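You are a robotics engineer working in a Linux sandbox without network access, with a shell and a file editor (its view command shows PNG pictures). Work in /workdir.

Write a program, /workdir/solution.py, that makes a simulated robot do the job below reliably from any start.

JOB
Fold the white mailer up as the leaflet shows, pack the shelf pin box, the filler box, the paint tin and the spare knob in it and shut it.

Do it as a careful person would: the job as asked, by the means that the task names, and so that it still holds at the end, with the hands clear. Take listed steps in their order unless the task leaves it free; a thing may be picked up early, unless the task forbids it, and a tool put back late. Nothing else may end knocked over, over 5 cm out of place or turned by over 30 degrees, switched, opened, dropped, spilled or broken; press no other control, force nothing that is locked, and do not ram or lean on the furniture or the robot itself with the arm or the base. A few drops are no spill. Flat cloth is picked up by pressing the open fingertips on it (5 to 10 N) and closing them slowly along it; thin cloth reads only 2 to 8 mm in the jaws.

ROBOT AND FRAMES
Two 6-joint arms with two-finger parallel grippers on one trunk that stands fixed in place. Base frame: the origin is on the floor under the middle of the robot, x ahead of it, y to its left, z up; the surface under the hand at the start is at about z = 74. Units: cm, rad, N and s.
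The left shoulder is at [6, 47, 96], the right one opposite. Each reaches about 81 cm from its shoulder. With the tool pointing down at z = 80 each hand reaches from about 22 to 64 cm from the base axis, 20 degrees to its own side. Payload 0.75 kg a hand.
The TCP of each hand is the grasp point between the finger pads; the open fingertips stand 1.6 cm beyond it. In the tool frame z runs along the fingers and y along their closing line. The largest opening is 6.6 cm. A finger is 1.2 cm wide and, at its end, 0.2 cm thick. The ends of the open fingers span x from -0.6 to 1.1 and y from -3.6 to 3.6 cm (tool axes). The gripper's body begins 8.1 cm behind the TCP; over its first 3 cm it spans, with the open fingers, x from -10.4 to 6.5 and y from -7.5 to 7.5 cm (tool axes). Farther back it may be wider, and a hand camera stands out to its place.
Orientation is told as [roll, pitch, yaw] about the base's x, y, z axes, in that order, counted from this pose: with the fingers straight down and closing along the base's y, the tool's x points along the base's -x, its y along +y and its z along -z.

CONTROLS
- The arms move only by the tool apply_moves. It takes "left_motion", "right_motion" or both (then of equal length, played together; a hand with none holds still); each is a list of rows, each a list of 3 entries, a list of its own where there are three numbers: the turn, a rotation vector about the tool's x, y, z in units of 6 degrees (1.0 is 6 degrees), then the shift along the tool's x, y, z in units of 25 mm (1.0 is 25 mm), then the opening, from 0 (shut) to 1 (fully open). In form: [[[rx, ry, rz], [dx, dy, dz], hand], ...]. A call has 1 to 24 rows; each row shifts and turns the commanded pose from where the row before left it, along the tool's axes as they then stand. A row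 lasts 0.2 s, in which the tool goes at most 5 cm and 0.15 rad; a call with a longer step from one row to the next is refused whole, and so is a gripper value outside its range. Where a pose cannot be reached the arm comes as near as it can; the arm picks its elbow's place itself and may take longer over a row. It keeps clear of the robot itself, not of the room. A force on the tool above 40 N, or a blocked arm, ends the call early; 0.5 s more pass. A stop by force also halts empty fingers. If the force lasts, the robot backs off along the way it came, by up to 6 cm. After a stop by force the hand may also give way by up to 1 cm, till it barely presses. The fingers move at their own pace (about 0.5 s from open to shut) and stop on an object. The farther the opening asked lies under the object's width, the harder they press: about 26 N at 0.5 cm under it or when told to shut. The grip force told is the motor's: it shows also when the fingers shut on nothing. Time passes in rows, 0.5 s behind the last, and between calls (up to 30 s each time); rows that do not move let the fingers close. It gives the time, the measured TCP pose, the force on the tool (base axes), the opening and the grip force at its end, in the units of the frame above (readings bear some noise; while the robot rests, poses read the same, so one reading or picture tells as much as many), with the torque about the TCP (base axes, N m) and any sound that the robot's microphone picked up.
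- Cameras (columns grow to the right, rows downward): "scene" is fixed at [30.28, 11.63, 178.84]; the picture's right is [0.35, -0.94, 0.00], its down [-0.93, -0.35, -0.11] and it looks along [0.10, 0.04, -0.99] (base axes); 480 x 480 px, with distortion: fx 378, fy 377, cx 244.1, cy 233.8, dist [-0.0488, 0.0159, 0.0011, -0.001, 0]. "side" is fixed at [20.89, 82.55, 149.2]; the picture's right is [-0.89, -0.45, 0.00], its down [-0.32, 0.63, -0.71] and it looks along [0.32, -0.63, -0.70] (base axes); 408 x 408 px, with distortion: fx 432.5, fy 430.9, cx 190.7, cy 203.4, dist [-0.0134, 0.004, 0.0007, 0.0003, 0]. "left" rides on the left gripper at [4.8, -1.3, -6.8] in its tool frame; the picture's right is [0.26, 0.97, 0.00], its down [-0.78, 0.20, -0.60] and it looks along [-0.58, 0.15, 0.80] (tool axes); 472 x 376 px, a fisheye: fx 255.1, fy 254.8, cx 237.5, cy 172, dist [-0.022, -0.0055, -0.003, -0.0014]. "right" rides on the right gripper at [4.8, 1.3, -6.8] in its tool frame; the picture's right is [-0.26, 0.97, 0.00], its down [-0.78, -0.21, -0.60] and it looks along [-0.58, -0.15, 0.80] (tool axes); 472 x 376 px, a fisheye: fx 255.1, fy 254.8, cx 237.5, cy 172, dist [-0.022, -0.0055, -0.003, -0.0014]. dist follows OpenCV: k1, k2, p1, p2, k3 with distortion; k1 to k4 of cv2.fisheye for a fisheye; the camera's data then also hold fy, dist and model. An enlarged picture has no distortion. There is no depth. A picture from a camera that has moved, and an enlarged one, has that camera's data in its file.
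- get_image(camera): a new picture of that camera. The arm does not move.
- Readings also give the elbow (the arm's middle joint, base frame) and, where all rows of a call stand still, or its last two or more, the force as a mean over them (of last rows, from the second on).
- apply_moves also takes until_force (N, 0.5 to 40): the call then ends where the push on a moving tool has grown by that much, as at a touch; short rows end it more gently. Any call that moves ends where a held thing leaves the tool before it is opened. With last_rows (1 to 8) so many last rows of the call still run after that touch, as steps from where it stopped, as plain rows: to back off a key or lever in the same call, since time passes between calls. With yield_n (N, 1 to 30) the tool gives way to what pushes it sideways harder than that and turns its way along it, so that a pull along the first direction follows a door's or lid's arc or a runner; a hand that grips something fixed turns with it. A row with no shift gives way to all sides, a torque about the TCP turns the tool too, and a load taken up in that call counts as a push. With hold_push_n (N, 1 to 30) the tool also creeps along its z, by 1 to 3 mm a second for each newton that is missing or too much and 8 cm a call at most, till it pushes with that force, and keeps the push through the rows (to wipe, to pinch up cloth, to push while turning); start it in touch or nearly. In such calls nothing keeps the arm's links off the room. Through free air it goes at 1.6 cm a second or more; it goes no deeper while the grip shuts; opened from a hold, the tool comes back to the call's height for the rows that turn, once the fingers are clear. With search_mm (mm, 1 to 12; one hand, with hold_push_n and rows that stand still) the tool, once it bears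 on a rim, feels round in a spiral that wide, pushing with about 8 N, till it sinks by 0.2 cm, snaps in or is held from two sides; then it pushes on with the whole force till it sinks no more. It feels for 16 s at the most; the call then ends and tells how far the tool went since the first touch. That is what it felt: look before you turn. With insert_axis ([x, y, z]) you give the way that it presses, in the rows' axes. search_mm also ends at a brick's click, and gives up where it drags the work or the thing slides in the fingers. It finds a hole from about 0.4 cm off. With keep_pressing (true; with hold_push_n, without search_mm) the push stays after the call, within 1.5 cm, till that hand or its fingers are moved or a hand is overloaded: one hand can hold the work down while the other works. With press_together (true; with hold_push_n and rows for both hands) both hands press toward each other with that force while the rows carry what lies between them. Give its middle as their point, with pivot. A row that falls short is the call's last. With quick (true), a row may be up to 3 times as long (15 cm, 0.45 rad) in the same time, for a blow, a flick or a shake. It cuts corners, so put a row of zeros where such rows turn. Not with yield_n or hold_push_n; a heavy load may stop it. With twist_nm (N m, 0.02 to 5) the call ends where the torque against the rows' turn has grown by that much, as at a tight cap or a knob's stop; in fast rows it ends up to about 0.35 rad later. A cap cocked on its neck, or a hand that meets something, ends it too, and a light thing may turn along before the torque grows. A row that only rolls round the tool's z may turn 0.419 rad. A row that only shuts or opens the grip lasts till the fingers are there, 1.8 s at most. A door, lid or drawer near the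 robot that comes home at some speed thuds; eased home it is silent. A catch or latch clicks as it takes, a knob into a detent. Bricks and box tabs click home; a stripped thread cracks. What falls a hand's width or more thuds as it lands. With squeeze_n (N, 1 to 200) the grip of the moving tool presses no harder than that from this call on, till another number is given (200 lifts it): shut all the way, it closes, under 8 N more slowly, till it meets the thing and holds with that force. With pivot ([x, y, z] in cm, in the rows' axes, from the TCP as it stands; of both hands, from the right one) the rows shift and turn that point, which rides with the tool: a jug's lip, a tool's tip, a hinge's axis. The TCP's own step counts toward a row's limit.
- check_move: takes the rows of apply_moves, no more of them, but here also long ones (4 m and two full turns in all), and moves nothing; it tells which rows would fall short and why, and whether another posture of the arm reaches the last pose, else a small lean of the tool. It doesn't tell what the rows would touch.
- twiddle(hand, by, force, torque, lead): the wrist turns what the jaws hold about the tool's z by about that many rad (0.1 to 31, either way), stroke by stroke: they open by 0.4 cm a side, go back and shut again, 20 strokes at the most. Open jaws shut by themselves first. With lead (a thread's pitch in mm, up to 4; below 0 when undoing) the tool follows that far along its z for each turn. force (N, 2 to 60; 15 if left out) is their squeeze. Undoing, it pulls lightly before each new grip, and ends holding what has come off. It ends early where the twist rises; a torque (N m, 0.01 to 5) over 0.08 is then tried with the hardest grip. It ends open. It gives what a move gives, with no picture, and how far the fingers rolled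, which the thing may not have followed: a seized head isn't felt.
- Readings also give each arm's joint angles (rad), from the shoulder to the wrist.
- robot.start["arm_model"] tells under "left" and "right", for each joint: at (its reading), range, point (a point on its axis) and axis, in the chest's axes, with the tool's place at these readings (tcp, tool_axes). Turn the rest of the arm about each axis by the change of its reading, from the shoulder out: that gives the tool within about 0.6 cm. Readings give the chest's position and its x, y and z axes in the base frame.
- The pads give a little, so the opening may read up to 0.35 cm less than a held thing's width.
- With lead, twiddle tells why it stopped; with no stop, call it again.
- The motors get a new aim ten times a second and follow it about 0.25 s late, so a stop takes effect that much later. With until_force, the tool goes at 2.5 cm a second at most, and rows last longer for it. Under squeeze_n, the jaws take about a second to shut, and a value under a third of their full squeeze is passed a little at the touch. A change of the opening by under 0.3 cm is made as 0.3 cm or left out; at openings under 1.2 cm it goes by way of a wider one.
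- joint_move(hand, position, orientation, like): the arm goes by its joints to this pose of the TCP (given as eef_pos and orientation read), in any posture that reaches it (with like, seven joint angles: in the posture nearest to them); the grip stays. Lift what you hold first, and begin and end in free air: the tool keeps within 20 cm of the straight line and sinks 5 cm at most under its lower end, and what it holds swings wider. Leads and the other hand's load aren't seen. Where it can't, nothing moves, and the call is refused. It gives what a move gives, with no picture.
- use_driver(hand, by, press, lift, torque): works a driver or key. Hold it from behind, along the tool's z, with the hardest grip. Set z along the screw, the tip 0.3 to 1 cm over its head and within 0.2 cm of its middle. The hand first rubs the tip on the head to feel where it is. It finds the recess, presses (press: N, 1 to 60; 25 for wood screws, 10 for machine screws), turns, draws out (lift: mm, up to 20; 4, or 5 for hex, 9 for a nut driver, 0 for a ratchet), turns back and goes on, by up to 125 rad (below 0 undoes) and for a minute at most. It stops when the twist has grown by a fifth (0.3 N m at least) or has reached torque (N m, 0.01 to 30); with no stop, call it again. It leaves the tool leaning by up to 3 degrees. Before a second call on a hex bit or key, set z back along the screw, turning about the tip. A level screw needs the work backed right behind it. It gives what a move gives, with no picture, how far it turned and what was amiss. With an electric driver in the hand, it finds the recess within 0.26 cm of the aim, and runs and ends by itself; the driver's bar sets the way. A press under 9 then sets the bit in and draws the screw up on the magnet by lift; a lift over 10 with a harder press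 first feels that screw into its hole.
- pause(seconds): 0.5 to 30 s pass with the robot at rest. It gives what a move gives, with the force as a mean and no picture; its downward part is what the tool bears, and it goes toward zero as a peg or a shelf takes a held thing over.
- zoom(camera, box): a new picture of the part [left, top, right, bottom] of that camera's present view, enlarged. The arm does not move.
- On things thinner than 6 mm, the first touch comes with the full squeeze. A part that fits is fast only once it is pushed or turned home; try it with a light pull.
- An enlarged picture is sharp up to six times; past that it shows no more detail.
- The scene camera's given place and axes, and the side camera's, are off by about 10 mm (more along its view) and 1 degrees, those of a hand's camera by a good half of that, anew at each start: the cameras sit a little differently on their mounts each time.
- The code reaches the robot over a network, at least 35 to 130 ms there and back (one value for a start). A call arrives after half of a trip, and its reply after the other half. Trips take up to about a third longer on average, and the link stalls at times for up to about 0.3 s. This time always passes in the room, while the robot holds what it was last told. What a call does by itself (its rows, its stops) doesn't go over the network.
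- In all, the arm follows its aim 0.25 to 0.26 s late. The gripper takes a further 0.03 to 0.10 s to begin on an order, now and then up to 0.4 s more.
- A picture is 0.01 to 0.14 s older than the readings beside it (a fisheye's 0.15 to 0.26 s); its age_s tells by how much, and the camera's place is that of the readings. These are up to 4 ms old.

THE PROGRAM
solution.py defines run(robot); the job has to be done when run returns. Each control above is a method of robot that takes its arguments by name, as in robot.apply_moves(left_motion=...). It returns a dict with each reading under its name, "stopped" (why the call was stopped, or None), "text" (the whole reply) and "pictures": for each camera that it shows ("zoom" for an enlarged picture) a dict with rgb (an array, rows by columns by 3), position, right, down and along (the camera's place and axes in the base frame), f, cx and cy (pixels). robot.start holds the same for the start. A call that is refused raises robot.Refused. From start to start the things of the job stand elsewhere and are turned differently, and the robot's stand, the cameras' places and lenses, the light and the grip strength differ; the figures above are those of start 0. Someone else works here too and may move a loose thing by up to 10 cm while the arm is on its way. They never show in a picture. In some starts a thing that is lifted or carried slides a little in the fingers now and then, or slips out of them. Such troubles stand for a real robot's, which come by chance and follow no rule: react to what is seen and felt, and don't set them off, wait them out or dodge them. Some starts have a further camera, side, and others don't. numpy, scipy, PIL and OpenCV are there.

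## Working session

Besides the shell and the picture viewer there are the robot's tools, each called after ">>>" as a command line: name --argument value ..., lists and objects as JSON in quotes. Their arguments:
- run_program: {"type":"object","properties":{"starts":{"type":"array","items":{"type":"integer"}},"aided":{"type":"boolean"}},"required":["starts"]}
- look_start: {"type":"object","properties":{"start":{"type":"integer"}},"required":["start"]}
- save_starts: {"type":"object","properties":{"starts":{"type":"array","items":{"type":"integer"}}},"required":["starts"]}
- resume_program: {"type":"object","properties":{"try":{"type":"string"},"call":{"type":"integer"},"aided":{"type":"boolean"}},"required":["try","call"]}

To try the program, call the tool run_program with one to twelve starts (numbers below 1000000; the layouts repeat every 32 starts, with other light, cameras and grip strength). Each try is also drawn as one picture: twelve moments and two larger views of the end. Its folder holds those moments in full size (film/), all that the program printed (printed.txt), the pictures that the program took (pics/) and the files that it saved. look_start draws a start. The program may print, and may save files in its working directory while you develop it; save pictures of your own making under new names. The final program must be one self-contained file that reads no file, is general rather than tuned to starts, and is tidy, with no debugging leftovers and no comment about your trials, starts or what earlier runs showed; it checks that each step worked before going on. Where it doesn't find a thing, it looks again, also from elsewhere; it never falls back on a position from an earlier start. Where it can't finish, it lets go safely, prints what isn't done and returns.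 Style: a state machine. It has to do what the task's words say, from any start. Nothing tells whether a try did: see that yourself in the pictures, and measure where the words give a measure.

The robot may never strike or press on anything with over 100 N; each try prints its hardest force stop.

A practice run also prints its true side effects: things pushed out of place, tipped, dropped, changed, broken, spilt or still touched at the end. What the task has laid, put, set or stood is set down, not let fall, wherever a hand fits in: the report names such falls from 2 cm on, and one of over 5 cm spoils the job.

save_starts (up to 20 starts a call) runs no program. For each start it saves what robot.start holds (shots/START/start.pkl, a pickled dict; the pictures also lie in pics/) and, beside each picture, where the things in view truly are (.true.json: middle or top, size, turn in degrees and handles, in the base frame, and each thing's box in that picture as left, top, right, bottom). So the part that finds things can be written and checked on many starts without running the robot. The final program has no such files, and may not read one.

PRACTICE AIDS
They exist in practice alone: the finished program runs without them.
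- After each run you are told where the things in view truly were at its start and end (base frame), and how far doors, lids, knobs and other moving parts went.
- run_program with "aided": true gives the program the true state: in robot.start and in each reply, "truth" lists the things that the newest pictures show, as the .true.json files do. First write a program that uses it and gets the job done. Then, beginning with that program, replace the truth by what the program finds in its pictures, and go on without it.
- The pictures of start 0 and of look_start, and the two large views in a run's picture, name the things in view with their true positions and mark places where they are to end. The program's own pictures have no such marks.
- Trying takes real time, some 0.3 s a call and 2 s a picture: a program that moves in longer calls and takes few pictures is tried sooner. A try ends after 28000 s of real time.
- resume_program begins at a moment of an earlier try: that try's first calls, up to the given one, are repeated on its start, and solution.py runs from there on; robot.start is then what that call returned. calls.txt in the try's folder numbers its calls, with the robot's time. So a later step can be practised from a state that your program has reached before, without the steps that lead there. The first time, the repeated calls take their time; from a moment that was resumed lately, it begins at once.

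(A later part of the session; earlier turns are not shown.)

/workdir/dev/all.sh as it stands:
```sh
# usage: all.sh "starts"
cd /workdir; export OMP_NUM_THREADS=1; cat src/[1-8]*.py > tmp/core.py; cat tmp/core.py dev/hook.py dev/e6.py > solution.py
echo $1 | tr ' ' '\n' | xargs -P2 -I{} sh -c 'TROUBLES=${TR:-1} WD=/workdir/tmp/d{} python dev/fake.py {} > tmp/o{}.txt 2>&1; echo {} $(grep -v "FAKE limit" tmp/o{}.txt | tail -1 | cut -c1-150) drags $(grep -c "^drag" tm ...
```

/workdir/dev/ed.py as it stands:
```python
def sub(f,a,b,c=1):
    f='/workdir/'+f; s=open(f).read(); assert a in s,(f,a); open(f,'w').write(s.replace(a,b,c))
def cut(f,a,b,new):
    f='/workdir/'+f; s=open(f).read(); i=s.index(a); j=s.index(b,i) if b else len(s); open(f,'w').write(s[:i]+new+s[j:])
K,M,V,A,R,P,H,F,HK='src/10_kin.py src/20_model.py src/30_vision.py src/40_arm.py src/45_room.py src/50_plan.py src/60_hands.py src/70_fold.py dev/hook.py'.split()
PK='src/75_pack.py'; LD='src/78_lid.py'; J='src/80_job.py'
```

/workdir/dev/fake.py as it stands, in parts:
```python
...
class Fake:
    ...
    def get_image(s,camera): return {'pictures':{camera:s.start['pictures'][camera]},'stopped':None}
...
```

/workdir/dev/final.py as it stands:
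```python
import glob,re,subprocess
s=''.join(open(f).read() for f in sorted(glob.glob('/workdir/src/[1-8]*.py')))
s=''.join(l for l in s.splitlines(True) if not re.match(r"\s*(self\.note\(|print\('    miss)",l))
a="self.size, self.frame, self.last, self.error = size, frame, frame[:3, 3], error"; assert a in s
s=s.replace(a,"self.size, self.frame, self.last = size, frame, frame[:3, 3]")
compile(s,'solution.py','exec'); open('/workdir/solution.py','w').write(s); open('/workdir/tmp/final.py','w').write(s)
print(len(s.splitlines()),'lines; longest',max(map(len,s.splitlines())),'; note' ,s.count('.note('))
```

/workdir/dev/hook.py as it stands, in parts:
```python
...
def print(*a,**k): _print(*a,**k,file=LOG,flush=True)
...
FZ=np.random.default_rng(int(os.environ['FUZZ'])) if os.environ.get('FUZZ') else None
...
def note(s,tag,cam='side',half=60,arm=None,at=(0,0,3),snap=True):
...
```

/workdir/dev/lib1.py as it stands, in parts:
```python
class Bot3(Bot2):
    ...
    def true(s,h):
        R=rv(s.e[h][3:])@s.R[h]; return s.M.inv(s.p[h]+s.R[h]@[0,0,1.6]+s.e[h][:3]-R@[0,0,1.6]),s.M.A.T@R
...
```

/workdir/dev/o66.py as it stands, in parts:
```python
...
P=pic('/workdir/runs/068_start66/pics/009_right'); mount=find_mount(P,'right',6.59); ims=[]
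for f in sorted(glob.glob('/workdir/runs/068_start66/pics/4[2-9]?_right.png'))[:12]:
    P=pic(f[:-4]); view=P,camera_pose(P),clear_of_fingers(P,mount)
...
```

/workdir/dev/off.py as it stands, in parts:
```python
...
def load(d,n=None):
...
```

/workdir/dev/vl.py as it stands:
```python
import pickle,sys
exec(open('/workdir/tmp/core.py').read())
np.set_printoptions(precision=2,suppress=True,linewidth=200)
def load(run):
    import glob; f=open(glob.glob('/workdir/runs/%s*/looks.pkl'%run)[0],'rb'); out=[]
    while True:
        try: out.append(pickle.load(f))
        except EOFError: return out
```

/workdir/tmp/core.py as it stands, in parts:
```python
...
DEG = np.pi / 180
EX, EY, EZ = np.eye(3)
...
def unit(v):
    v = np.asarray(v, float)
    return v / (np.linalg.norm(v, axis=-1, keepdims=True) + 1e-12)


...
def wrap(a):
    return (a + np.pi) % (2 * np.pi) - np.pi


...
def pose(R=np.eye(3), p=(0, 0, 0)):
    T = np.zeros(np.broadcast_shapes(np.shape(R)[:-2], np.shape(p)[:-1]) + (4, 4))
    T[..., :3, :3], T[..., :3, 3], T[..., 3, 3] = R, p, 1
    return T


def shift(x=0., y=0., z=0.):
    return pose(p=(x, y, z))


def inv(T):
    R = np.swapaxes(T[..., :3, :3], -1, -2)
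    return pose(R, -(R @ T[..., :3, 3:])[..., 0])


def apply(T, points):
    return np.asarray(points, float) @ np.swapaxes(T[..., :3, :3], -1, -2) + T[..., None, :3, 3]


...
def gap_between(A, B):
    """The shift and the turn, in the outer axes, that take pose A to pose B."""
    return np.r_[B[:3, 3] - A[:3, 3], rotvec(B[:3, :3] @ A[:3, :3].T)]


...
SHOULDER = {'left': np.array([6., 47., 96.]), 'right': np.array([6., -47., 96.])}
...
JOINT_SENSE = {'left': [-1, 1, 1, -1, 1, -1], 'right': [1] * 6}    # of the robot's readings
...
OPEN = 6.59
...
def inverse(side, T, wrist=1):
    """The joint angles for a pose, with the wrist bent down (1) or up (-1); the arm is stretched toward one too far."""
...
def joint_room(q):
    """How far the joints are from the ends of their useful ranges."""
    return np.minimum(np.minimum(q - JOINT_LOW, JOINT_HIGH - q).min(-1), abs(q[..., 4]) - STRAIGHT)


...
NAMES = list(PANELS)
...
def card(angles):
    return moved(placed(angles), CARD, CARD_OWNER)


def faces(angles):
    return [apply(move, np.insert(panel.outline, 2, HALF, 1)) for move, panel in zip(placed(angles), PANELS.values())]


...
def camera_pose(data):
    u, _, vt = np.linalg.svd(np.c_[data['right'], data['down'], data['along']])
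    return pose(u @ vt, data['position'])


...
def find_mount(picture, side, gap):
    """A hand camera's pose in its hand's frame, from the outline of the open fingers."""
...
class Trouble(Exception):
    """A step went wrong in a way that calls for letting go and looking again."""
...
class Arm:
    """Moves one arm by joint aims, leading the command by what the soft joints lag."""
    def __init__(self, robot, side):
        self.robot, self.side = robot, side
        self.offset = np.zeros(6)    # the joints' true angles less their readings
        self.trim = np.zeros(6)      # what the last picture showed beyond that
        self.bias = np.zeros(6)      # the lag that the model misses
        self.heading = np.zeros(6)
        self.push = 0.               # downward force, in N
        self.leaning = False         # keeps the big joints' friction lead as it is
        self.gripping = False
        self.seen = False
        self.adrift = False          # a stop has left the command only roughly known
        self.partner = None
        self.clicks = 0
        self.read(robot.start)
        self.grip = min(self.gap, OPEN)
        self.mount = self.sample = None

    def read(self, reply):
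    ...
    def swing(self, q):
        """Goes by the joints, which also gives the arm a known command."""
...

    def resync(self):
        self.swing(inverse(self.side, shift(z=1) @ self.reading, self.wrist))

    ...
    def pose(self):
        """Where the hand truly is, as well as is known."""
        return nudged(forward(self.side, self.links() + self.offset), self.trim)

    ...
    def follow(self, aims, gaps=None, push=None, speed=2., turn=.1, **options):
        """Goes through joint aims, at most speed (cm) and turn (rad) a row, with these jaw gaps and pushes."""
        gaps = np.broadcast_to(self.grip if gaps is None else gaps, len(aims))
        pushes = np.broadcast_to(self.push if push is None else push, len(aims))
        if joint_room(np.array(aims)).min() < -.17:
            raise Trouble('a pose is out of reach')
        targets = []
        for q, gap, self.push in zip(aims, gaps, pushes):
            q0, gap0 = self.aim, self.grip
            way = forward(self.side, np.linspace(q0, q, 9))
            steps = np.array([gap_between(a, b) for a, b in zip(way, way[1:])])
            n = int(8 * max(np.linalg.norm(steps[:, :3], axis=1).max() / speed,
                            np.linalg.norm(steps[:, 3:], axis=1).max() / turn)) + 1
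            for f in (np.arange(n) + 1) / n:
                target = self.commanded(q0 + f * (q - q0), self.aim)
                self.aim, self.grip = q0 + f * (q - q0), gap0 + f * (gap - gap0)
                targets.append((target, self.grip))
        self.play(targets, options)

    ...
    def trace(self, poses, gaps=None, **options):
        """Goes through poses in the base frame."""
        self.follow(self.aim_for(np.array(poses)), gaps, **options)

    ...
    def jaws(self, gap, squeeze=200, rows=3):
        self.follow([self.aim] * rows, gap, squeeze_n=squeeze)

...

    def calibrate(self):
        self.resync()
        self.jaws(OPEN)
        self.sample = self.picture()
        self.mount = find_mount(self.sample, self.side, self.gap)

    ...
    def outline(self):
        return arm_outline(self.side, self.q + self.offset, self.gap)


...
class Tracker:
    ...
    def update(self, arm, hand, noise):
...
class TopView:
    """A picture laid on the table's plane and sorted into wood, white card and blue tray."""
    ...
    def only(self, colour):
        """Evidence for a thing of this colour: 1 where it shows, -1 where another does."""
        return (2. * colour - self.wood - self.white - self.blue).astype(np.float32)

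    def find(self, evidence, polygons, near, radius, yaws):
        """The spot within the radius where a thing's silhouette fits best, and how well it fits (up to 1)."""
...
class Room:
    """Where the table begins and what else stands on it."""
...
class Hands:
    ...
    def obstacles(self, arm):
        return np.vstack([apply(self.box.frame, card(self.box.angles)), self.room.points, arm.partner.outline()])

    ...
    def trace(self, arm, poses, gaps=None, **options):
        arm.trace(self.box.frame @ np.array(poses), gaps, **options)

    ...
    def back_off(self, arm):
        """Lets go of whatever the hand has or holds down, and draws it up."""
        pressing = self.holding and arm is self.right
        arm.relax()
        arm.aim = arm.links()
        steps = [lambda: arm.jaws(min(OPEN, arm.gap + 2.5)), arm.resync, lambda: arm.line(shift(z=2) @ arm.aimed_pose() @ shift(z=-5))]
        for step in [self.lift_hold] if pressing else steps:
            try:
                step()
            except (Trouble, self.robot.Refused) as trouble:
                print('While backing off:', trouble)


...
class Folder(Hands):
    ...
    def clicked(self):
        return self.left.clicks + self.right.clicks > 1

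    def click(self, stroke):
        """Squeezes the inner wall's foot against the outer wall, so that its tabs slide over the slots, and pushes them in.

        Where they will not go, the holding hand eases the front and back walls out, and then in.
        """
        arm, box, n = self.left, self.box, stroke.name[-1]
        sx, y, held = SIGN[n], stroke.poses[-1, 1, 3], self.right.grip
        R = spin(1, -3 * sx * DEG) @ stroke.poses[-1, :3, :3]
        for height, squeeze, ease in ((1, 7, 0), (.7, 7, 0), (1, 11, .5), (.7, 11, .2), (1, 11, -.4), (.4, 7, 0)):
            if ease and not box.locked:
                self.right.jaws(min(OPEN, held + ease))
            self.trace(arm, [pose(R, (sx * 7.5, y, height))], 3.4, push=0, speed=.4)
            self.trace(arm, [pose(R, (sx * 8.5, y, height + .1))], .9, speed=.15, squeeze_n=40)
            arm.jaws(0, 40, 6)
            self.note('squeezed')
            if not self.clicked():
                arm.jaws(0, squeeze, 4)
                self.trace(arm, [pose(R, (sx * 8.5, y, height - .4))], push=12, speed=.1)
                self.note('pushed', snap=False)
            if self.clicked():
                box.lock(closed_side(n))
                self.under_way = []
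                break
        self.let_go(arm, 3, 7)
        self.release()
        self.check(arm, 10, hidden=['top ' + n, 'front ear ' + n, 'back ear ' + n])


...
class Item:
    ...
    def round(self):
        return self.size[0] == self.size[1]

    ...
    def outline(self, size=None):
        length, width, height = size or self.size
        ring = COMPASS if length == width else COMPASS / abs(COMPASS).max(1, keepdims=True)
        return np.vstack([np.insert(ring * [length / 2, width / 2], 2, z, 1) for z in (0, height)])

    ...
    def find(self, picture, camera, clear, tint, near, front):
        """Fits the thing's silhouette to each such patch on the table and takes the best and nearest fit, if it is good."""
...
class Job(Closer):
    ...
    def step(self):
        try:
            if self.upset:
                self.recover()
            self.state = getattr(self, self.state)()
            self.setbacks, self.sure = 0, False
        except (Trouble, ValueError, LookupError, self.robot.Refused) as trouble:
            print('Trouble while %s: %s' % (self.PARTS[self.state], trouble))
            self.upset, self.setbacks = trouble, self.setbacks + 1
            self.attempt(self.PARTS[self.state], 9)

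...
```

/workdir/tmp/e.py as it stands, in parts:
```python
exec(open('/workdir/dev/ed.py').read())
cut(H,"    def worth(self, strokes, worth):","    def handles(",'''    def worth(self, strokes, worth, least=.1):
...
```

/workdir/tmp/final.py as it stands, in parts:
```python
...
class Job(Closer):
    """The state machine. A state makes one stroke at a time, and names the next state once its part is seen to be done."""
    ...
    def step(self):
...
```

```bash
cd /workdir && cat > tmp/t.py <<'E'
exec(open('/workdir/dev/off.py').read())
import glob
Q={'left':[],'right':[]}
for d in sorted(glob.glob('/workdir/shots/*')):
    st=pickle.load(open(d+'/start.pkl','rb')); n=int(d.split('/')[-1])
    for s in Q:
        a=Arm(type('R',(),dict(start=st))(),s); ja=np.delete(st[s+'_joint angles'],2)*JOINT_SENSE[s]
        Q[s].append((n,*a.q,*a.reading[:3,3],abs(ja-a.q).max(),a.gap))
        if n==70: print(s,a.q,ja,a.reading[:3,3],st['chest position'])
    if n==70:
        for s in Q: print([(round(j['at'],2),j['range']) for j in st['arm_model'][s]['joints']] if 'joints' in st['arm_model'][s] else st['arm_model'][s])
for s,v in Q.items():
    v=np.array(v); print(s); print(np.percentile(v[:,1:],[0,5,50,95,100],axis=0).round(2)); r=joint_room(v[:,1:7]); print([(int(v[i,0]),round(r[i],2)) for i in np.argsort(r)[:8]])
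E
OMP_NUM_THREADS=1 python tmp/t.py; cat src/50_plan.py | sed -n '/def free_distance/,/^SPOT/p'
```

```text
left [-0.36  0.1   1.71  0.    1.35 -0.36] [-0.36  0.1   1.71 -0.    1.35 -0.36] [40.91 33.65 96.47] [-0.02, 0.01, 95.99]
right [1.11 0.69 0.51 0.   1.96 1.1 ] [1.11 0.69 0.51 0.   1.96 1.1 ] [ 28.41  -0.99 104.48] [-0.02, 0.01, 95.99]
{'at': [0.3625, 0.10088, 0.0, 1.71287, -0.00017, 1.34722, 0.36059], 'range': [[-3.05433, 3.05433], [-1.81514, 1.22173], [0.0, 0.0], [0.03491, 3.10669], [-3.05433, 3.05433], [-1.8326, 2.19911], [-3.05433, 3.05433]], 'point': [[6.0, 47.0, -4.8], [6.0, 47.0, 0.0], [6.0, 47.0, 0.0], [14.37, 43.83, 29.25], [32.52, 36.94, 24.44], [41.59, 33.5, 22.03], [41.4, 33.57, 11.56]], 'axis': [[0.0, 0.0, -1.0], [0.3546, 0.935, 0.0], [0.0, 0.0, 0.0], [0.3546, 0.935, 0.0], [-0.9076, 0.3442, 0.2406], [0.3546, 0.935, 0.0001], [0.018, -0.007, 0.9998]], 'slides': [False, False, False, False, False, False, False], 'tcp': [41.24, 33.64, 2.06], 'tool_axes': [[-0.9999, 0.0011, 0.0172], [0.0012, 1.0, 0.007], [-0.0172, 0.007, -0.9998]]}
{'at': [1.11143, 0.69342, 0.0, 0.50999, 0.00157, 1.95913, 1.10165], 'range': [[-3.05433, 3.05433], [-1.81514, 1.22173], [0.0, 0.0], [0.03491, 3.10669], [-3.05433, 3.05433], [-1.8326, 2.19911], [-3.05433, 3.05433]], 'point': [[6.0, -47.0, -4.81], [6.0, -47.0, 0.0], [6.0, -47.0, 0.0], [16.53, -25.71, 19.26], [24.81, -8.98, 26.45], [28.95, -0.61, 30.04], [28.84, -0.8, 19.57]], 'axis': [[0.0, 0.0, 1.0], [-0.8963, 0.4434, 0.0], [0.0, 0.0, 0.0], [-0.8963, 0.4434, 0.0], [0.4138, 0.8365, 0.3592], [-0.8966, 0.4429, 0.0015], [-0.0106, -0.018, -0.9998]], 'slides': [False, False, False, False, False, False, False], 'tcp': [28.74, -0.97, 10.07], 'tool_axes': [[-0.9999, -0.0095, 0.01], [-0.0097, 0.9998, -0.0179], [-0.0098, -0.018, -0.9998]]}
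left
[[ -1.07  -0.22   0.96  -0.     1.3   -1.07  25.74   6.11  94.87   0.     6.59]
 [ -1.04  -0.09   1.19  -0.     1.34  -1.04  27.37   9.58  95.64   0.     6.59]
 [ -0.7    0.15   1.49  -0.     1.5   -0.7   35.07  21.73  99.94   0.     6.6 ]
 [ -0.23   0.36   1.82   0.     1.68  -0.23  42.92  38.85 105.26   0.     6.61]
 [ -0.09   0.48   2.02   0.     1.78  -0.09  46.6   44.35 105.88   0.     6.61]]
[(1082, np.float64(0.32)), (26, np.float64(0.36)), (1073, np.float64(0.37)), (1041, np.float64(0.38)), (1045, np.float64(0.39)), (1009, np.float64(0.41)), (1014, np.float64(0.42)), (1022, np.float64(0.42))]
right
[[ -0.61   0.03   0.35  -0.     1.34  -0.61  25.67 -73.61  91.33   0.     6.59]
 [  0.61   0.14   0.61  -0.     1.4    0.6   27.4  -23.22  94.8    0.     6.59]
 [  0.94   0.39   1.19   0.     1.61   0.93  33.3   -9.34  99.93   0.     6.6 ]
 [  1.11   0.66   1.53   0.     1.84   1.1   38.98  -1.07 105.45   0.     6.61]
 [  1.13   0.86   1.66   0.     1.97   1.12  43.7    0.68 105.99   0.     6.61]]
[(1061, np.float64(-0.2)), (1083, np.float64(-0.14)), (1084, np.float64(-0.04)), (70, np.float64(-0.04)), (1089, np.float64(0.03)), (1051, np.float64(0.04)), (1079, np.float64(0.05)), (28, np.float64(0.07))]
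def free_distance(side, q, gap, points):
    """How far the whole arm, at each of the joint angles q, keeps from the points and the table."""
    T = forward(side, q)
    local = apply(inv(T), points)
    lowest = apply(T, np.vstack([body_corners(side), finger_corners(gap)]))[..., 2].min(-1) - TABLE
    return np.min([body_distance(side, local).min(-1), finger_distance(local, gap).min(-1),
                   arm_distance(side, q, points), lowest, stand_room(side, T) + 2.5], 0)


def route(side, start, goal, gap, points, want, rng):
    """Joint angles that lead from start to goal clear of the points; None if no way is found."""
    ends = free_distance(side, np.array([start, goal]), gap, points)
    tips = forward(side, np.array([start, goal]))

    def clear(way):
        steps = np.vstack([np.linspace(a, b, int(abs(b - a) @ [25, 25, 20, 10, 10, 6]) + 6) for a, b in zip(way, way[1:])])
        for q in (steps[5::16], steps[3::4], steps):
            near = np.linalg.norm(forward(side, q)[:, None, :3, 3] - tips[:, :3, 3], axis=-1)
            need = np.minimum(want, (ends - .15 + .15 * np.maximum(near - 4 * (ends < .6), 0)).min(1)) + 3 * (abs(q[:, 4]) < STRAIGHT - .1)
            if (free_distance(side, q, gap, points) < need).any():
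                return False
        return True

    if clear([start, goal]):
        return [goal]
    for _ in range(4):
        ways = []
        for size in np.repeat([4, 8, 13, 20, 28], 60):
            vias = [nudged(T @ shift(z=-rng.uniform(0, size / 2)),
                           np.r_[rng.normal(0, size / 4, 2), rng.uniform(0, size), rng.normal(0, size / 100, 3)]) for T in tips]
            vias = np.array([inverse(side, T, np.sign(q[4])) for T, q in zip(vias, (start, goal))])
            ways += [np.array([start, *v, goal]) for v in (vias, vias[:1], vias[1:]) if joint_room(v).min() > -.05]
        for way in sorted(ways, key=lambda way: np.linalg.norm(np.diff(way, axis=0) * [4, 4, 3, 1, 1.5, .7], axis=1).sum()):
            if clear(way):
                return list(way[1:])
    return None


SPOTS = np.stack(np.meshgrid(np.arange(26., 59, 2), np.arange(6., 63, 2), np.arange(-180, 180, 10) * DEG, indexing='ij'), -1)
```

```bash
cd /workdir && python - <<'E'
exec(open('/workdir/dev/ed.py').read())
sub(A,"""        self.adrift = False          # a stop has left the command only roughly known
""","""        self.adrift = True           # the command is only roughly known, as at the start or after a stop
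""")
sub(A,"""        self.grip = min(self.gap, OPEN)
        self.mount""","""        self.command, self.aim, self.grip = self.reading, self.q.copy(), min(self.gap, OPEN)
        self.mount""")
sub(A,"""    def calibrate(self):
        self.resync()
""","""    def calibrate(self):
        self.resync(3 * unit(SHOULDER[self.side] - self.reading[:3, 3]))
""")
sub(A,"""    def resync(self):
        self.swing(inverse(self.side, shift(z=1) @ self.reading, self.wrist))""","""    def resync(self, step=EZ):
        self.swing(inverse(self.side, shift(*step) @ self.reading, self.wrist))""")
sub(A,"if joint_room(np.array(aims)).min() < -.17:","if joint_room(np.array(aims)).min() < min(-.17, joint_room(self.aim)):")
sub(H,"""        return np.vstack([apply(self.box.frame, card(self.box.angles)), self.room.points, arm.partner.outline()])""",
"""        known = [apply(self.box.frame, card(self.box.angles)), self.room.points] if self.room else []
        return np.vstack([*known, arm.partner.outline()])""")
sub(J,"""        except (Trouble, ValueError, LookupError, self.robot.Refused) as trouble:""","""        except GiveUp:
            raise
        except Exception as trouble:""")
sub(J,"""            except (Trouble, self.robot.Refused) as trouble:
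                print('While drawing""","""            except Exception as trouble:
                print('While drawing""")
E
cat dev/fake.py; cat dev/fz.sh; cat dev/e6.py; sed -n '100,200p' dev/hook.py
```

```text
"""kinematic stand-in, only to catch python errors before a real try"""
import sys,pickle,json,runpy,os,numpy as np
sys.path.insert(0,'/workdir/dev')
import lib0 as L
class Fake:
    class Refused(Exception): pass
    fake=True; pried=22
    def __init__(s,n):
        s.start=pickle.load(open(f'/workdir/shots/{n}/start.pkl','rb')); T={}
        for c in ('scene','side','left','right'):
            for t in json.load(open(f'/workdir/shots/{n}/pics/000_{c}.true.json'))['things']: T[t['name']]=t
        t=T['white mailer']; s.home=np.array([*t['centre'][:2],t['yaw']*L.D])
        for t in T.values():
            if 'now' in t: t['now']=json.loads(os.environ.get('NOW','{}')).get(t['name'][13:],0)
            if t['name']=='white mailer' and 'AT' in os.environ: a=json.loads(os.environ['AT']); t['centre']=a[:2]+[74.1]; t['yaw']=a[2]
        s.start['truth']=list(T.values()); s.st=dict(s.start); s.st['pictures']={}
        s.p={h:np.array(s.start[h+'_eef_pos']) for h in('left','right')}; s.R={h:L.rpy(s.start[h+'_orientation']) for h in s.p}; s.n=0
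    def out(s):
        s.n+=1
        for h in s.p:
            s.st[h+'_eef_pos']=list(s.p[h]); s.st[h+'_orientation']=list(L.to_rpy(s.R[h])); q=L.ik(h,s.p[h],s.R[h])
            if q is None: print('FAKE unreachable',h,s.p[h])
            elif s.st[h+'_joint angles'][5]>0 and (q[4]>2.19 or q[4]<.08 or abs(q[3])>3.05 or abs(q[5])>3.05 or q[2]>3.1): print('FAKE limit',h,q)
        return dict(s.st)
    def apply_moves(s,**k):
        for h in s.p:
            rows=k.get(h+'_motion') or []
            assert len(rows)<=24
            for r,d,g in rows:
                assert np.linalg.norm(d)<=2 and np.linalg.norm(r)*6*L.D<=.15 and 0<=g<=1,(r,d,g)
                s.p[h]=s.p[h]+s.R[h]@d*2.5; s.R[h]=s.R[h]@L.rv(np.array(r)*6*L.D); s.st[h+'_opening']=max(.2,g*6.59); s.st['time']+=.2
        return s.out()
    def joint_move(s,hand,position,orientation,like=None): s.st[hand+'_joint angles']=like; s.st['stopped']=None; s.p[hand]=np.array(position); s.R[hand]=L.rpy(orientation); return s.out()
    def check_move(s,**k): return {"text":"ok","stopped":None}
    def pause(s,seconds): return s.out()
    def get_image(s,camera): return {'pictures':{camera:s.start['pictures'][camera]},'stopped':None}
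    def zoom(s,camera,box): return {'pictures':{'zoom':s.start['pictures'][camera]},'stopped':None}
os.makedirs(os.environ.get('WD','/workdir/tmp'),exist_ok=True); os.chdir(os.environ.get('WD','/workdir/tmp')); f=Fake(int(sys.argv[1])); runpy.run_path(os.environ.get('SOL','/workdir/solution.py'))['run'](f); print('FAKE ok',f.n,'calls',f.st['time'])
# usage: fz.sh FROM TO | fz.sh "list"
cd /workdir; export OMP_NUM_THREADS=1; cat src/[1-8]*.py > tmp/core.py; cat tmp/core.py dev/hook.py dev/e6.py > tmp/fuzzed.py
(if [ -n "$2" ]; then seq $1 $2; else echo $1 | tr ' ' '\n'; fi) | xargs -P2 -I{} sh -c 'SOL=/workdir/tmp/fuzzed.py FUZZ={} TROUBLES=${TR:-8} WD=/workdir/tmp/d{} python dev/fake.py $(({}%32)) > tmp/o{}.txt 2>&1; if grep -q "Giving\|Trouble.*: [^m]" tmp/d{}/log.txt || ! grep -q "FAKE ok" tmp/o{}.txt; then echo {} $(grep -v "FAKE limit\|FAKE ok" tmp/o{}.txt | tail -1 | cut -c1-150) drags $(grep -c "^drag" tmp/d{}/log.txt) $(grep -h "Troub\|Giving\|END" tmp/d{}/log.txt | grep -v moved | sed "s/Trouble while//; s/Not done.*//" | uniq -c | cut -c1-110); else rm -r tmp/d{} tmp/o{}.txt; fi'
echo done
def run(robot):
    j=begin(robot,Job)
    try: j.run()
    except SystemExit: pass
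    j.note('end'); print('END t=%.0f cpu=%.0f wall=%.0f'%(j.robot.t,time.process_time(),time.time()-T0))
        if it in out:
            cv2.polylines(im,[cv2.convexHull(project(P,arm.pose()@arm.mount,apply(it.frame,it.outline())).astype(np.int32))],True,(255,255,0),1)
            txt+=' | %s e%.2f %s%s'%(it.name.split()[-2],it.error,(it.frame[:3,3]-([*t['centre'][:2],t['foot_top_z'][0]] if t else 0)).round(1),' LYING'*(it.size!=it.sizes[0]))
        else: txt+=' | %s NONE'%it.name
    keep(im,'items %d'%r.n); print('  items%d%s'%(r.n,arm.side[0]),txt); save(); return out
Packer.spot_items=spot_
JOB=[]; SAVED=open('states.pkl','wb'); ROOMS=[]
def save():
    if not JOB or JOB[0].room is None: return
    j=JOB[0]; drop=lambda o,*k:{a:b for a,b in o.__dict__.items() if a not in k}
    if j.room is not None and not(ROOMS and ROOMS[-1] is j.room): ROOMS.append(j.room); pickle.dump(('room',j.room.__dict__),SAVED)
    pickle.dump((j.robot.n,dict(j=drop(j,'robot','arms','left','right','box','room','cams','items','carried','upset'),items=[drop(i,'colours') for i in j.items],box=drop(j.box,'arms','last','args'),arms={k:drop(a,'robot','picture','sample','partner') for k,a in j.arms.items()},
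        cams={k:{**c,'rgb':np.zeros(c['rgb'].shape[:2]+(0,))} for k,c in j.cams.items()},truth=j.robot.truth)),SAVED); SAVED.flush()
def begin(robot,cls):
    r=Spy(robot)
    if r.fake: Item.fits=Knob.fits=lambda s,g:True
    j=cls(r); j.cams={}; JOB.append(j)
    if 'STATE' in globals():
        import zlib,base64; room,S=pickle.loads(zlib.decompress(base64.b64decode(STATE)))
        j.__dict__.update(S['j']); j.box.__dict__.update(S['box']); j.cams=S['cams']; r.truth=S['truth']; j.room=Room.__new__(Room); j.room.__dict__.update(room); j.room.taken=j.room.free_above<=0
        for i,d in zip(j.items,S.get('items',[])): i.__dict__.update({k:v for k,v in d.items() if k!='slot'})
        for k,a in j.arms.items():
            a.__dict__.update(S['arms'][k]); a.sample=a.picture()
            if r.fake: r.r.p[k]=apply(a.command,[-TIP])[0]; r.r.R[k]=a.command[:3,:3]; r.r.st[k+'_joint angles']=list(np.insert(a.q,2,0))
        print('restored',r.say()); return j
    j.cams={c:p for c,p in r.start['pictures'].items() if c in('side','scene')}
    return j
import time,traceback
_step=Job.step; LIMIT=dict(troubles=int(os.environ.get('TROUBLES',8)),stop=None)
def step_(s):
    print('STATE',s.state,'t=%.0f n=%d cpu=%.0f wall=%.0f'%(s.robot.t,s.robot.n,time.process_time(),time.time()-T0)); save()
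    if s.state==LIMIT['stop']: raise SystemExit
    _step(s)
    if s.upset:
        print('   at',' < '.join('%s'%f.name for f in traceback.extract_tb(s.upset.__traceback__)[::-1][:7]),type(s.upset).__name__); s.note('trouble'); save(); LIMIT['troubles']-=1
        if LIMIT['troubles']<0: raise GiveUp('dev limit')
Job.step=step_; T0=time.time()
_reach=Hands.reach
def reach_(s,arm,stroke): print(' stroke',getattr(stroke,'name',''),{SN[k]:round(v) for k,v in stroke.rest.items()},'w%d m%.2f'%(stroke.wrist,s.margin(arm,stroke,s.box.frame))); _reach(s,arm,stroke)
Hands.reach=reach_
_survey=Hands.survey
def survey_(j,*a):
    r=j.robot
    if not r.fake: print(' survey'); return _survey(j,*a)
    if j.room is None:
        P=j.cams['scene']; v=TopView(P,camera_pose(P)); flat=dict.fromkeys(NAMES[1:],0.); t=r.r.home; sp=v.find(v.only(v.white),faces(flat),t,6,t[2]+np.arange(-5,6,5)*DEG)[0]
        j.room=Room(TopView(P,shift(*(t-sp)[:2])@camera_pose(P)),t,flat); j.box.x[:3]=r.spot()
        if FZ:
            j.room.front+=FZ.normal()*.7; j.room.place_tray(j.room.tray+FZ.normal(size=3)*[.5,.5,.03])
            for _ in range(200*(FZ.random()<.7)):
                t=FZ.uniform([34,19,-np.pi],[51,45,np.pi]); p=apply(on_table(t),card(flat))
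                if j.room.margin(flat,on_table(t))>0 and p[:,0].min()>j.room.front+1: j.box.x[:3]=t; break
            print('HOME',j.box.spot/[1,1,DEG])
    j.park(j.right); j.overview(j.left)
Hands.survey=survey_
```

```bash
cd /workdir && ls runs/074_start1097/pics | grep png | sed 's/_left.png/L/; s/_right.png/R/' | tr '\n' ' '; cat dev/pp.py
```

```text
000L 000R 000_scene.png 000_side.png 004L 009R 010_scene.png 015L 019L 025L 033L 036L 042L 050L 055L 061L 067L 075L 079L 085L 093L 096L 102L 108L 115L 119L 124L 131L 138L 148L 154L 168L 173L 186L 190L 198L 203L 215L 218L 231L 236L 243L 250R 262L 269L 273L 282L 290L 298L 304R 308L 314L 319L 325L 328L 332L 339L 346L 357L 360L 371L 374L 381L 384L 387R 393L 397L 400L 403L 431L 434L 443L 446L 449R 459L 476L 480R 485L 492L 496R 513L 522L 530R 546L 557L 567R 587L 597L 606R 623L 633L 644R 651L 662L 666L 672L 678L 687L 693R 699L 710L 714L 721L 727L 734L 739L 749L 753L 773L # usage: pp.py RUN_S name name ... [size]
import sys,glob,cv2,numpy as np
a=sys.argv[2:]; size=int(a.pop()[1:]) if a[-1][0]=='s' else 300; ims=[]
for n in a:
    f=glob.glob('/workdir/runs/%s/pics/%03d_*.png'%(sys.argv[1].replace('_','_start'),int(n)))[0]; im=cv2.imread(f); im=cv2.resize(im,(size,size*376//472),interpolation=cv2.INTER_AREA); cv2.putText(im,f.split('/')[-1][:-4],(3,14),0,.5,(0,0,255),1); ims.append(im)
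w=min(len(ims),1200//size); ims+=[ims[0]*0]*(-len(ims)%w)
cv2.imwrite('/workdir/tmp/pk.png',np.vstack([np.hstack(ims[i:i+w]) for i in range(0,len(ims),w)]))
```

```bash
cd /workdir && python dev/pp.py 074_1097 384 393 403 431 434 443 446 459 476 480 485 492 s300; cp tmp/pk.png tmp/a.png; sed -n '365,440p' runs/074_start1097/calls.txt | sed 's/ s / /; s/apply_moves/am/' | tr '\n' ';'
```

```text
365 691.4 am;366 692.7 am;367 694.3 am;368 696.0 am;369 697.9 am;370 699.7 am;371 701.1 am;372 702.6 am;373 703.8 am;374 705.2 am;375 706.3 am;376 707.1 joint_move;377 712.5 am;378 713.5 am;379 714.6 joint_move;380 716.1 am;381 717.2 pause;382 717.3 get_image;383 721.0 am;384 722.1 pause;385 722.1 get_image;386 724.0 am;387 725.9 am;388 731.3 am;389 734.0 am;390 735.4 am;391 736.5 am;392 737.6 pause;393 737.7 get_image;394 741.2 am;395 742.3 pause;396 742.3 get_image;397 746.8 am;398 747.9 pause;399 748.0 get_image;400 749.1 am;401 750.7 am;402 751.6 am;403 753.0 am;404 754.0 am;405 755.0 am;406 755.9 am;407 756.9 am;408 757.9 pause;409 758.0 get_image;410 760.2 am;411 765.6 am;412 769.8 am;413 775.2 am;414 777.0 am;415 779.0 am;416 781.0 am;417 782.8 am;418 784.2 am;419 785.5 am;420 786.7 am;421 791.3 am;422 792.6 am;423 797.5 am;424 798.6 pause;425 798.7 get_image;426 803.8 am;427 807.5 am;428 808.6 pause;429 808.7 get_image;430 813.8 am;431 817.2 am;432 818.3 pause;433 818.4 get_image;434 820.1 am;435 822.1 am;436 823.7 am;437 825.0 am;438 826.2 am;439 827.3 pause;440 827.4 get_image;
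```

View /workdir/tmp/a.png

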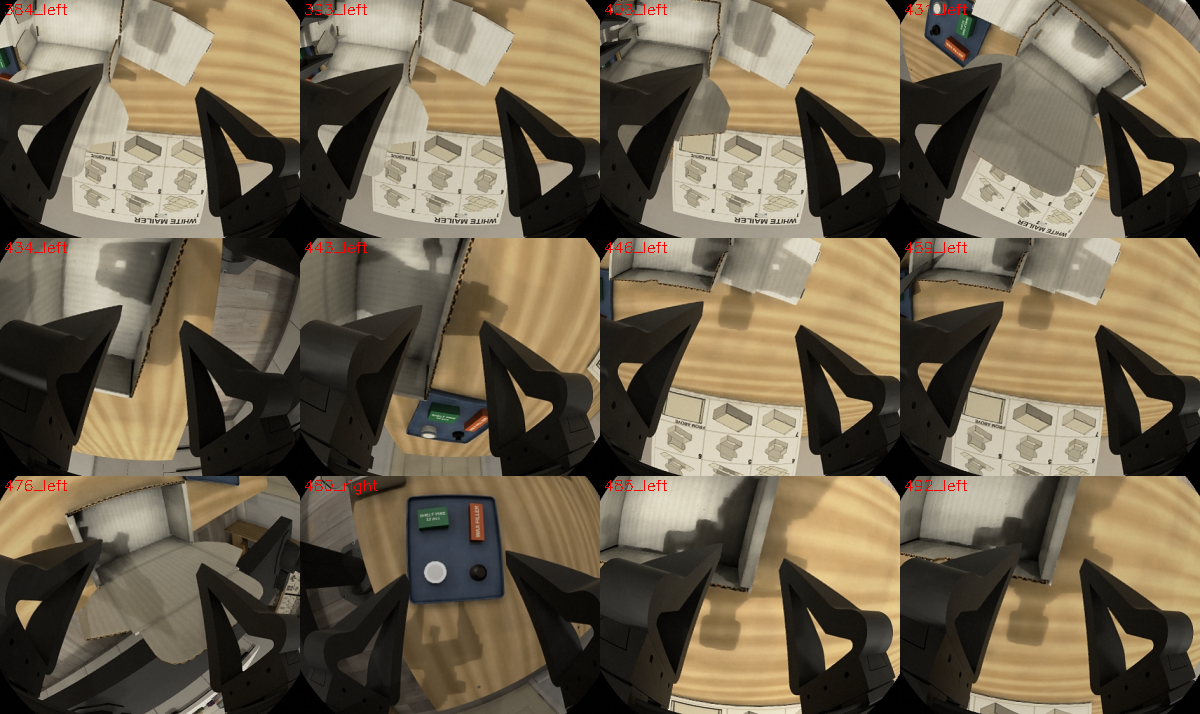

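```bash
cd /workdir && sed -n '345,364p' runs/074_start1097/calls.txt | sed 's/ s / /; s/apply_moves/am/' | tr '\n' ';'; cat > solution.py <<'E'
def run(robot):
    print(robot.start['text'][-600:])
    r = robot.get_image(camera='scene')
    print({t['name'][13:]: round(t['now'],1) for t in r['truth'] if 'now' in t})
E
```

```text
345 655.0 pause;346 655.0 get_image;347 657.2 am;348 658.3 pause;349 658.3 get_image;350 660.4 am;351 661.5 pause;352 661.5 get_image;353 663.5 am;354 664.6 pause;355 664.9 get_image;356 667.1 am;357 672.5 am;358 676.1 am;359 681.5 am;360 683.2 am;361 685.3 am;362 687.8 am;363 688.8 am;364 689.6 am;
```

>>> resume_program --try "074_start1097" --call 373 --aided true

```text
start 1097: the program ran to its end; ended at 704 s after 1 calls; force stops 0; side effects: spares front is still touched; spares right front ear is still touched; spares right back ear is still touched; picture: runs/076_start1097/film.png
truly, at the start (base frame, cm): white mailer middle [46.1, 20.5, 74.1], turned -67.0 degrees; shelf pin box middle [47.5, -12.7, 75.4], turned -14.0 degrees; white mailer inside top [46.5, 20.6, 74.3], turned -67.0 degrees; filler box middle [54.6, -15.8, 75.3], turned 69.0 degrees; paint tin middle [44.5, -21.8, 75.5], turned -18.0 degrees; spare knob middle [51.6, -24.5, 75.5], turned -18.0 degrees; shallow blue tray middle [49.5, -18.4, 74.7], turned -18.0 degrees; white mailer front wall middle [38.5, 17.2, 74.1], turned to 0.0 degrees (shut 90.0, open 0.0); white mailer right front ear middle [42.8, 7.3, 74.1], turned to -0.0 degrees (shut 90.0, open 0.0); white mailer right outer wall middle [50.7, 9.7, 74.1], turned to -0.0 degrees (shut 90.0, open 0.0); white mailer left front ear middle [34.3, 27.3, 74.1], turned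 to -0.0 degrees (shut 90.0, open 0.0); white mailer right wall top middle [52.0, 6.7, 74.1], turned to 0.0 degrees (shut 90.0, open 0.0); white mailer right inner wall middle [53.2, 3.8, 74.1], turned to 0.0 degrees (shut 90.0, open 0.0); white mailer left outer wall middle [41.5, 31.3, 74.1], turned to -0.0 degrees (shut 90.0, open 0.0); white mailer back wall middle [53.7, 23.7, 74.1], turned to -0.0 degrees (shut 90.0, open 0.0); white mailer right back ear middle [57.9, 13.7, 74.1], turned to 0.0 degrees (shut 90.0, open 0.0)
truly, at the end (base frame, cm): white mailer middle [45.2, 11.5, 74.1], turned -108.0 degrees; shelf pin box middle [47.5, -12.7, 75.4], turned -14.0 degrees; white mailer inside top [45.6, 11.3, 74.3], turned -108.0 degrees; filler box middle [54.6, -15.8, 75.3], turned 69.0 degrees; paint tin middle [44.5, -21.8, 75.5], turned -18.0 degrees; spare knob middle [51.6, -24.5, 75.5], turned -18.0 degrees; white mailer left front ear middle [44.9, 20.5, 76.9], turned to 89.5 degrees (shut 90.0, open 0.0); white mailer left outer wall middle [47.9, 19.9, 77.1], turned to 89.6 degrees (shut 90.0, open 0.0); white mailer left inner wall middle [47.7, 19.2, 77.2], turned to 99.5 degrees (shut 90.0, open 0.0); white mailer left wall top middle [47.8, 19.6, 80.0], turned to 79.6 degrees (shut 90.0, open 0.0); white mailer right front ear middle [39.6, 4.1, 76.9], turned to 84.2 degrees (shut 90.0, open 0.0); white mailer left back ear middle [50.8, 18.6, 77.0], turned to 89.5 degrees (shut 90.0, open 0.0); white mailer right back ear middle [45.5, 2.0, 77.0], turned to 79.4 degrees (shut 90.0, open 0.0); white mailer right outer wall middle [41.7, 0.4, 75.1], turned to 18.2 degrees (shut 90.0, open 0.0); white mailer right lid wing middle [47.8, 0.3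, 85.2], turned to 0.4 degrees (shut 90.0, open 0.0); white mailer right wall top middle [40.7, -2.5, 76.1], turned to 0.5 degrees (shut 90.0, open 0.0)
truly, parts that move: white mailer front wall turns from 90 (shut) to 0 (open) degrees: 0 at the start, 0 to 138.2 on the way, 89.5 at the end; white mailer right front ear turns from 90 (shut) to 0 (open) degrees: -0 at the start, -4.2 to 153.7 on the way, 84.2 at the end; white mailer right outer wall turns from 90 (shut) to 0 (open) degrees: -0 at the start, -0.1 to 46.1 on the way, 18.2 at the end; white mailer left front ear turns from 90 (shut) to 0 (open) degrees: -0 at the start, -6.1 to 148.5 on the way, 89.5 at the end; white mailer right wall top turns from 90 (shut) to 0 (open) degrees: 0 at the start, -0.1 to 2.4 on the way, 0.5 at the end; white mailer right inner wall turns from 90 (shut) to 0 (open) degrees: 0 at the start, -0.2 to 1 on the way, 0.9 at the end; white mailer left outer wall turns from 90 (shut) to 0 (open) degrees: -0 at the start, -0.8 to 90.5 on the way, 89.6 at the end; white mailer back wall turns from 90 (shut) to 0 (open) degrees: -0 at the start, -0.4 to 137.7 on the way, 89.2 at the end
: [0.634, 0.599, 0.0, 1.754, -0.253, 0.564, 0.515]
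left_elbow: [23.59, 34.11, 117.41]
right_eef_pos: [42.78, 5.27, 80.5]
right_orientation: [-0.056, -1.25, 1.318]
right_wrist_force: [-0.5, -1.9, 16.6]
right_mean force: [-1.41, -2.34, 15.98]
right_torque: [-0.24, 0.34, 0.1]
right_opening: 3.33
right_grasp_force: 0.1
right_joint angles: [0.836, 0.899, 0.0, 1.559, 2.45, 0.656, -2.723]
right_elbow: [24.2, -26.81, 109.99]
left joints allow a turn about the tool's z of: [3.491, -2.443]
chest position: [-0.04, -0.02, 96.01]
chest axes: [[1.0, 0.0, 0.0002], [0.0, 1.0, 0.0001], [-0.0002, -0.0001, 1.0]]
{'left front ear': 89.5, 'left outer wall': 89.6, 'left inner wall': 99.5, 'left wall top': 79.6, 'right front ear': 84.2, 'left back ear': 89.5, 'right back ear': 79.4, 'right outer wall': 18.2, 'right lid wing': 0.4, 'right wall top': 0.5}
```

```bash
cd /workdir && python - <<'E'
exec(open('/workdir/dev/ed.py').read())
sub(F,"""            if not self.clicked():
                arm.jaws(0, squeeze, 4)
                self.trace(arm, [pose(R, (sx * 8.5, y, height - .4))], push=12, speed=.1)
                self.note('pushed', snap=False)
""","""            arm.jaws(0, squeeze, 4)
            self.trace(arm, [pose(R, (sx * 8.5, y, height - .4))], push=12, speed=.1)
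            self.note('pushed', snap=False)
""")
sub(HK,"""    if j.room is None:
        P=j.cams""","""    if j.room is None:
        if j.setbacks<int(os.environ.get('BLIND',0)) or FZ and FZ.random()<.2: raise Trouble('moved out of sight')
        P=j.cams""")
E
cat > tmp/t.py <<'E'
import glob,pickle,numpy as np
for d in sorted(glob.glob('/workdir/shots/*')):
    st=pickle.load(open(d+'/start.pkl','rb')); p=st['right_eef_pos']; l=st['left_eef_pos']
    if p[1]<-27 or p[2]<94.5 or np.linalg.norm(np.subtract(p,l))<21: print(d.split('/')[-1],p,l)
E
python tmp/t.py; TR=4 BLIND=2 sh dev/all.sh "70 1061" ; sh dev/all.sh "1083 1082"
```

```text
1019 [28.59, -0.15, 94.35] [40.87, 41.59, 98.02]
1034 [35.69, -67.89, 104.46] [34.43, 23.79, 106.26]
1044 [43.97, -73.53, 93.88] [34.39, 23.85, 104.48]
1062 [28.65, -0.42, 94.3] [34.87, 27.59, 101.48]
1082 [40.6, -33.02, 103.96] [28.33, 6.08, 106.7]
20 [44.05, -73.64, 92.92] [31.23, 16.75, 104.96]
27 [28.57, 0.1, 94.36] [40.34, 42.26, 99.76]
31 [38.16, -63.78, 102.29] [40.05, 27.53, 98.12]
70 FAKE ok 457 calls 629.4000000000061 drags 8 finding the mailer: moved out of sight at survey_ < find < step Trouble END t=629 cpu=19 wall=20
1061 FAKE ok 448 calls 617.2000000000033 drags 9 finding the mailer: moved out of sight at survey_ < find < step Trouble END t=617 cpu=20 wall=20
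1083 FAKE ok 452 calls 624.0000000000049 drags 8 END t=624 cpu=21 wall=21
1082 FAKE ok 448 calls 614.6000000000028 drags 7 END t=615 cpu=21 wall=21
```

```bash
cd /workdir && cat > dev/sv.py <<'E'
exec(open('/workdir/dev/off.py').read())
import glob
F={}
for n in (map(int,sys.argv[1:]) if sys.argv[1:] else sorted(int(d.split('/')[-1]) for d in glob.glob('/workdir/shots/*'))):
    st=pickle.load(open(f'/workdir/shots/{n}/start.pkl','rb')); T={}
    for f in glob.glob(f'/workdir/shots/{n}/pics/*.true.json')+glob.glob(f'/workdir/shots/{n%32}/pics/*.true.json'): T.update({t['name']:t for t in json.load(open(f))['things']})
    P=st['pictures']['scene']; M=T['white mailer']; t=np.array([*M['centre'][:2],M['yaw']*DEG]); flat=dict.fromkeys(NAMES[1:],0.)
    v=TopView(P,camera_pose(P)); sp,sc=v.find(v.only(v.white),faces(flat),np.array([46,28]),32,np.arange(-180,180,5)*DEG)
    d=sp-t; d[2]=wrap(d[2])/DEG; out=[]
    if np.linalg.norm(d[:2])>5.5 or abs(d[2])>6 or sc<.4: out+=['mailer',d.round(1),round(sc,2)]
    try:
        r=Room(TopView(P,shift(*-d[:2])@camera_pose(P)),t,flat); tr=T['shallow blue tray']; e=r.tray-[*tr['centre'][:2],tr['yaw']*DEG]; e[2]=wrap(2*e[2])/2/DEG
        if np.linalg.norm(e[:2])>2.5 or abs(e[2])>12: out+=['tray',e.round(1)]
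        f0=F.setdefault(n%32,(r.front,r.taken.sum(),r.tall[:,0].min()))
        if abs(r.front-f0[0])>2 or not .6<r.taken.sum()/f0[1]<1.6 or abs(r.tall[:,0].min()-f0[2])>4: out+=['room',r.front,int(r.taken.sum()),r.tall[:,0].min(),'vs',*map(float,f0)]
    except Exception as ex: out+=[repr(ex)]
    for s in('left','right'):
        a=Arm(type('R',(),dict(start=st))(),s); p=st['pictures'][s]; m=find_mount(p,s,a.gap); g=gap_between(inv(a.reading)@camera_pose(p),m)
        if np.linalg.norm(g[:3])>1.2: out+=[s,g[:3].round(1)]
    if out: print(n,*out,flush=True)
E
OMP_NUM_THREADS=1 timeout 550 python dev/sv.py
```

```text
0 KeyError('shallow blue tray')
1 right [ 0.6  0.3 -1.1]
2 mailer [ 5.6 -0.6 -2. ] 0.74 left [ 0.2 -0.4 -1.2]
3 KeyError('shallow blue tray') right [-1.1  0.1  1.1]
8 right [-1.  -0.6  1.4]
9 left [ 1.7 -0.2 -0.5]
10 KeyError('shallow blue tray') right [-0.  -0.  -1.4]
15 tray [ -3.3  -0.1 -90. ]
19 left [ 0.7  0.4 -1. ] right [-0.8 -0.7  1.2]
20 mailer [3.3 5.3 1. ] 0.73 KeyError('shallow blue tray') right [-1. -0.  1.]
22 left [0.8 0.8 0.4]
31 KeyError('shallow blue tray')
1002 right [-0.9 -0.7  0.9]
1004 room 22.0 4980 66.0 vs 22.5 5148.0 30.0
1005 left [-1.   0.6  0.7]
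1007 room 20.0 5456 60.0 vs 17.0 6537.0 60.0
1010 right [ 0.2 -0.4  1.4]
1011 left [ 1.  -0.5 -1.2]
1019 room 22.5 6260 60.0 vs 22.5 3578.0 57.0 right [-0.8 -0.5  1.6]
1024 left [0.  0.8 1. ]
1027 KeyError('shallow blue tray')
1033 left [-0.3  1.   1. ] right [-0.6 -0.2  1.6]
1034 KeyError('shallow blue tray') left [-1.1  0.6  1.4]
1036 room 22.5 4942 66.0 vs 22.5 5148.0 30.0
1039 left [ 0.5  0.5 -1. ]
1041 right [-0.4  0.7  1. ]
1044 KeyError('shallow blue tray')
1050 room 22.0 5047 24.0 vs 22.5 5158.0 63.0
1052 left [-1.2  0.1  0.9]
1056 right [-0.1  0.2 -1.3]
1058 right [-0.6 -0.4  1.2]
1062 right [-0.9 -0.5  1.2]
1066 KeyError('shallow blue tray')
1068 room 21.0 4855 66.0 vs 22.5 5148.0 30.0
1070 left [-0.7  0.6  1.7]
1071 room 20.0 5856 60.0 vs 17.0 6537.0 60.0 left [ 0.2  1.  -0.8]
1075 left [-1.3  0.2 -0.1]
1077 right [-1.2 -0.5  0.7]
1081 right [-1.2  0.1  0.5]
1082 left [ 0.8  0.2 -0.9]
1092 right [-1.2  0.3  1.1]
1095 left [-1.   0.2  1. ] right [-0.8 -0.4  1.2]
1099 left [ 1.2 -0.  -1.5]
```

```bash
cd /workdir && python dev/final.py && cat >> solution.py <<'E'


def run(robot):
    j = Job(robot); s0 = j.survey
    def survey(*a):
        if j.setbacks == 0: raise Trouble('forced')
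        s0(*a)
    j.survey = survey
    while j.state != 'stand_walls': j.step()
    print((j.box.spot / [1, 1, DEG]).round(1), j.room.tray.round(1), j.room.front)
E
```

```text
2523 lines; longest 157 ; note 0
```

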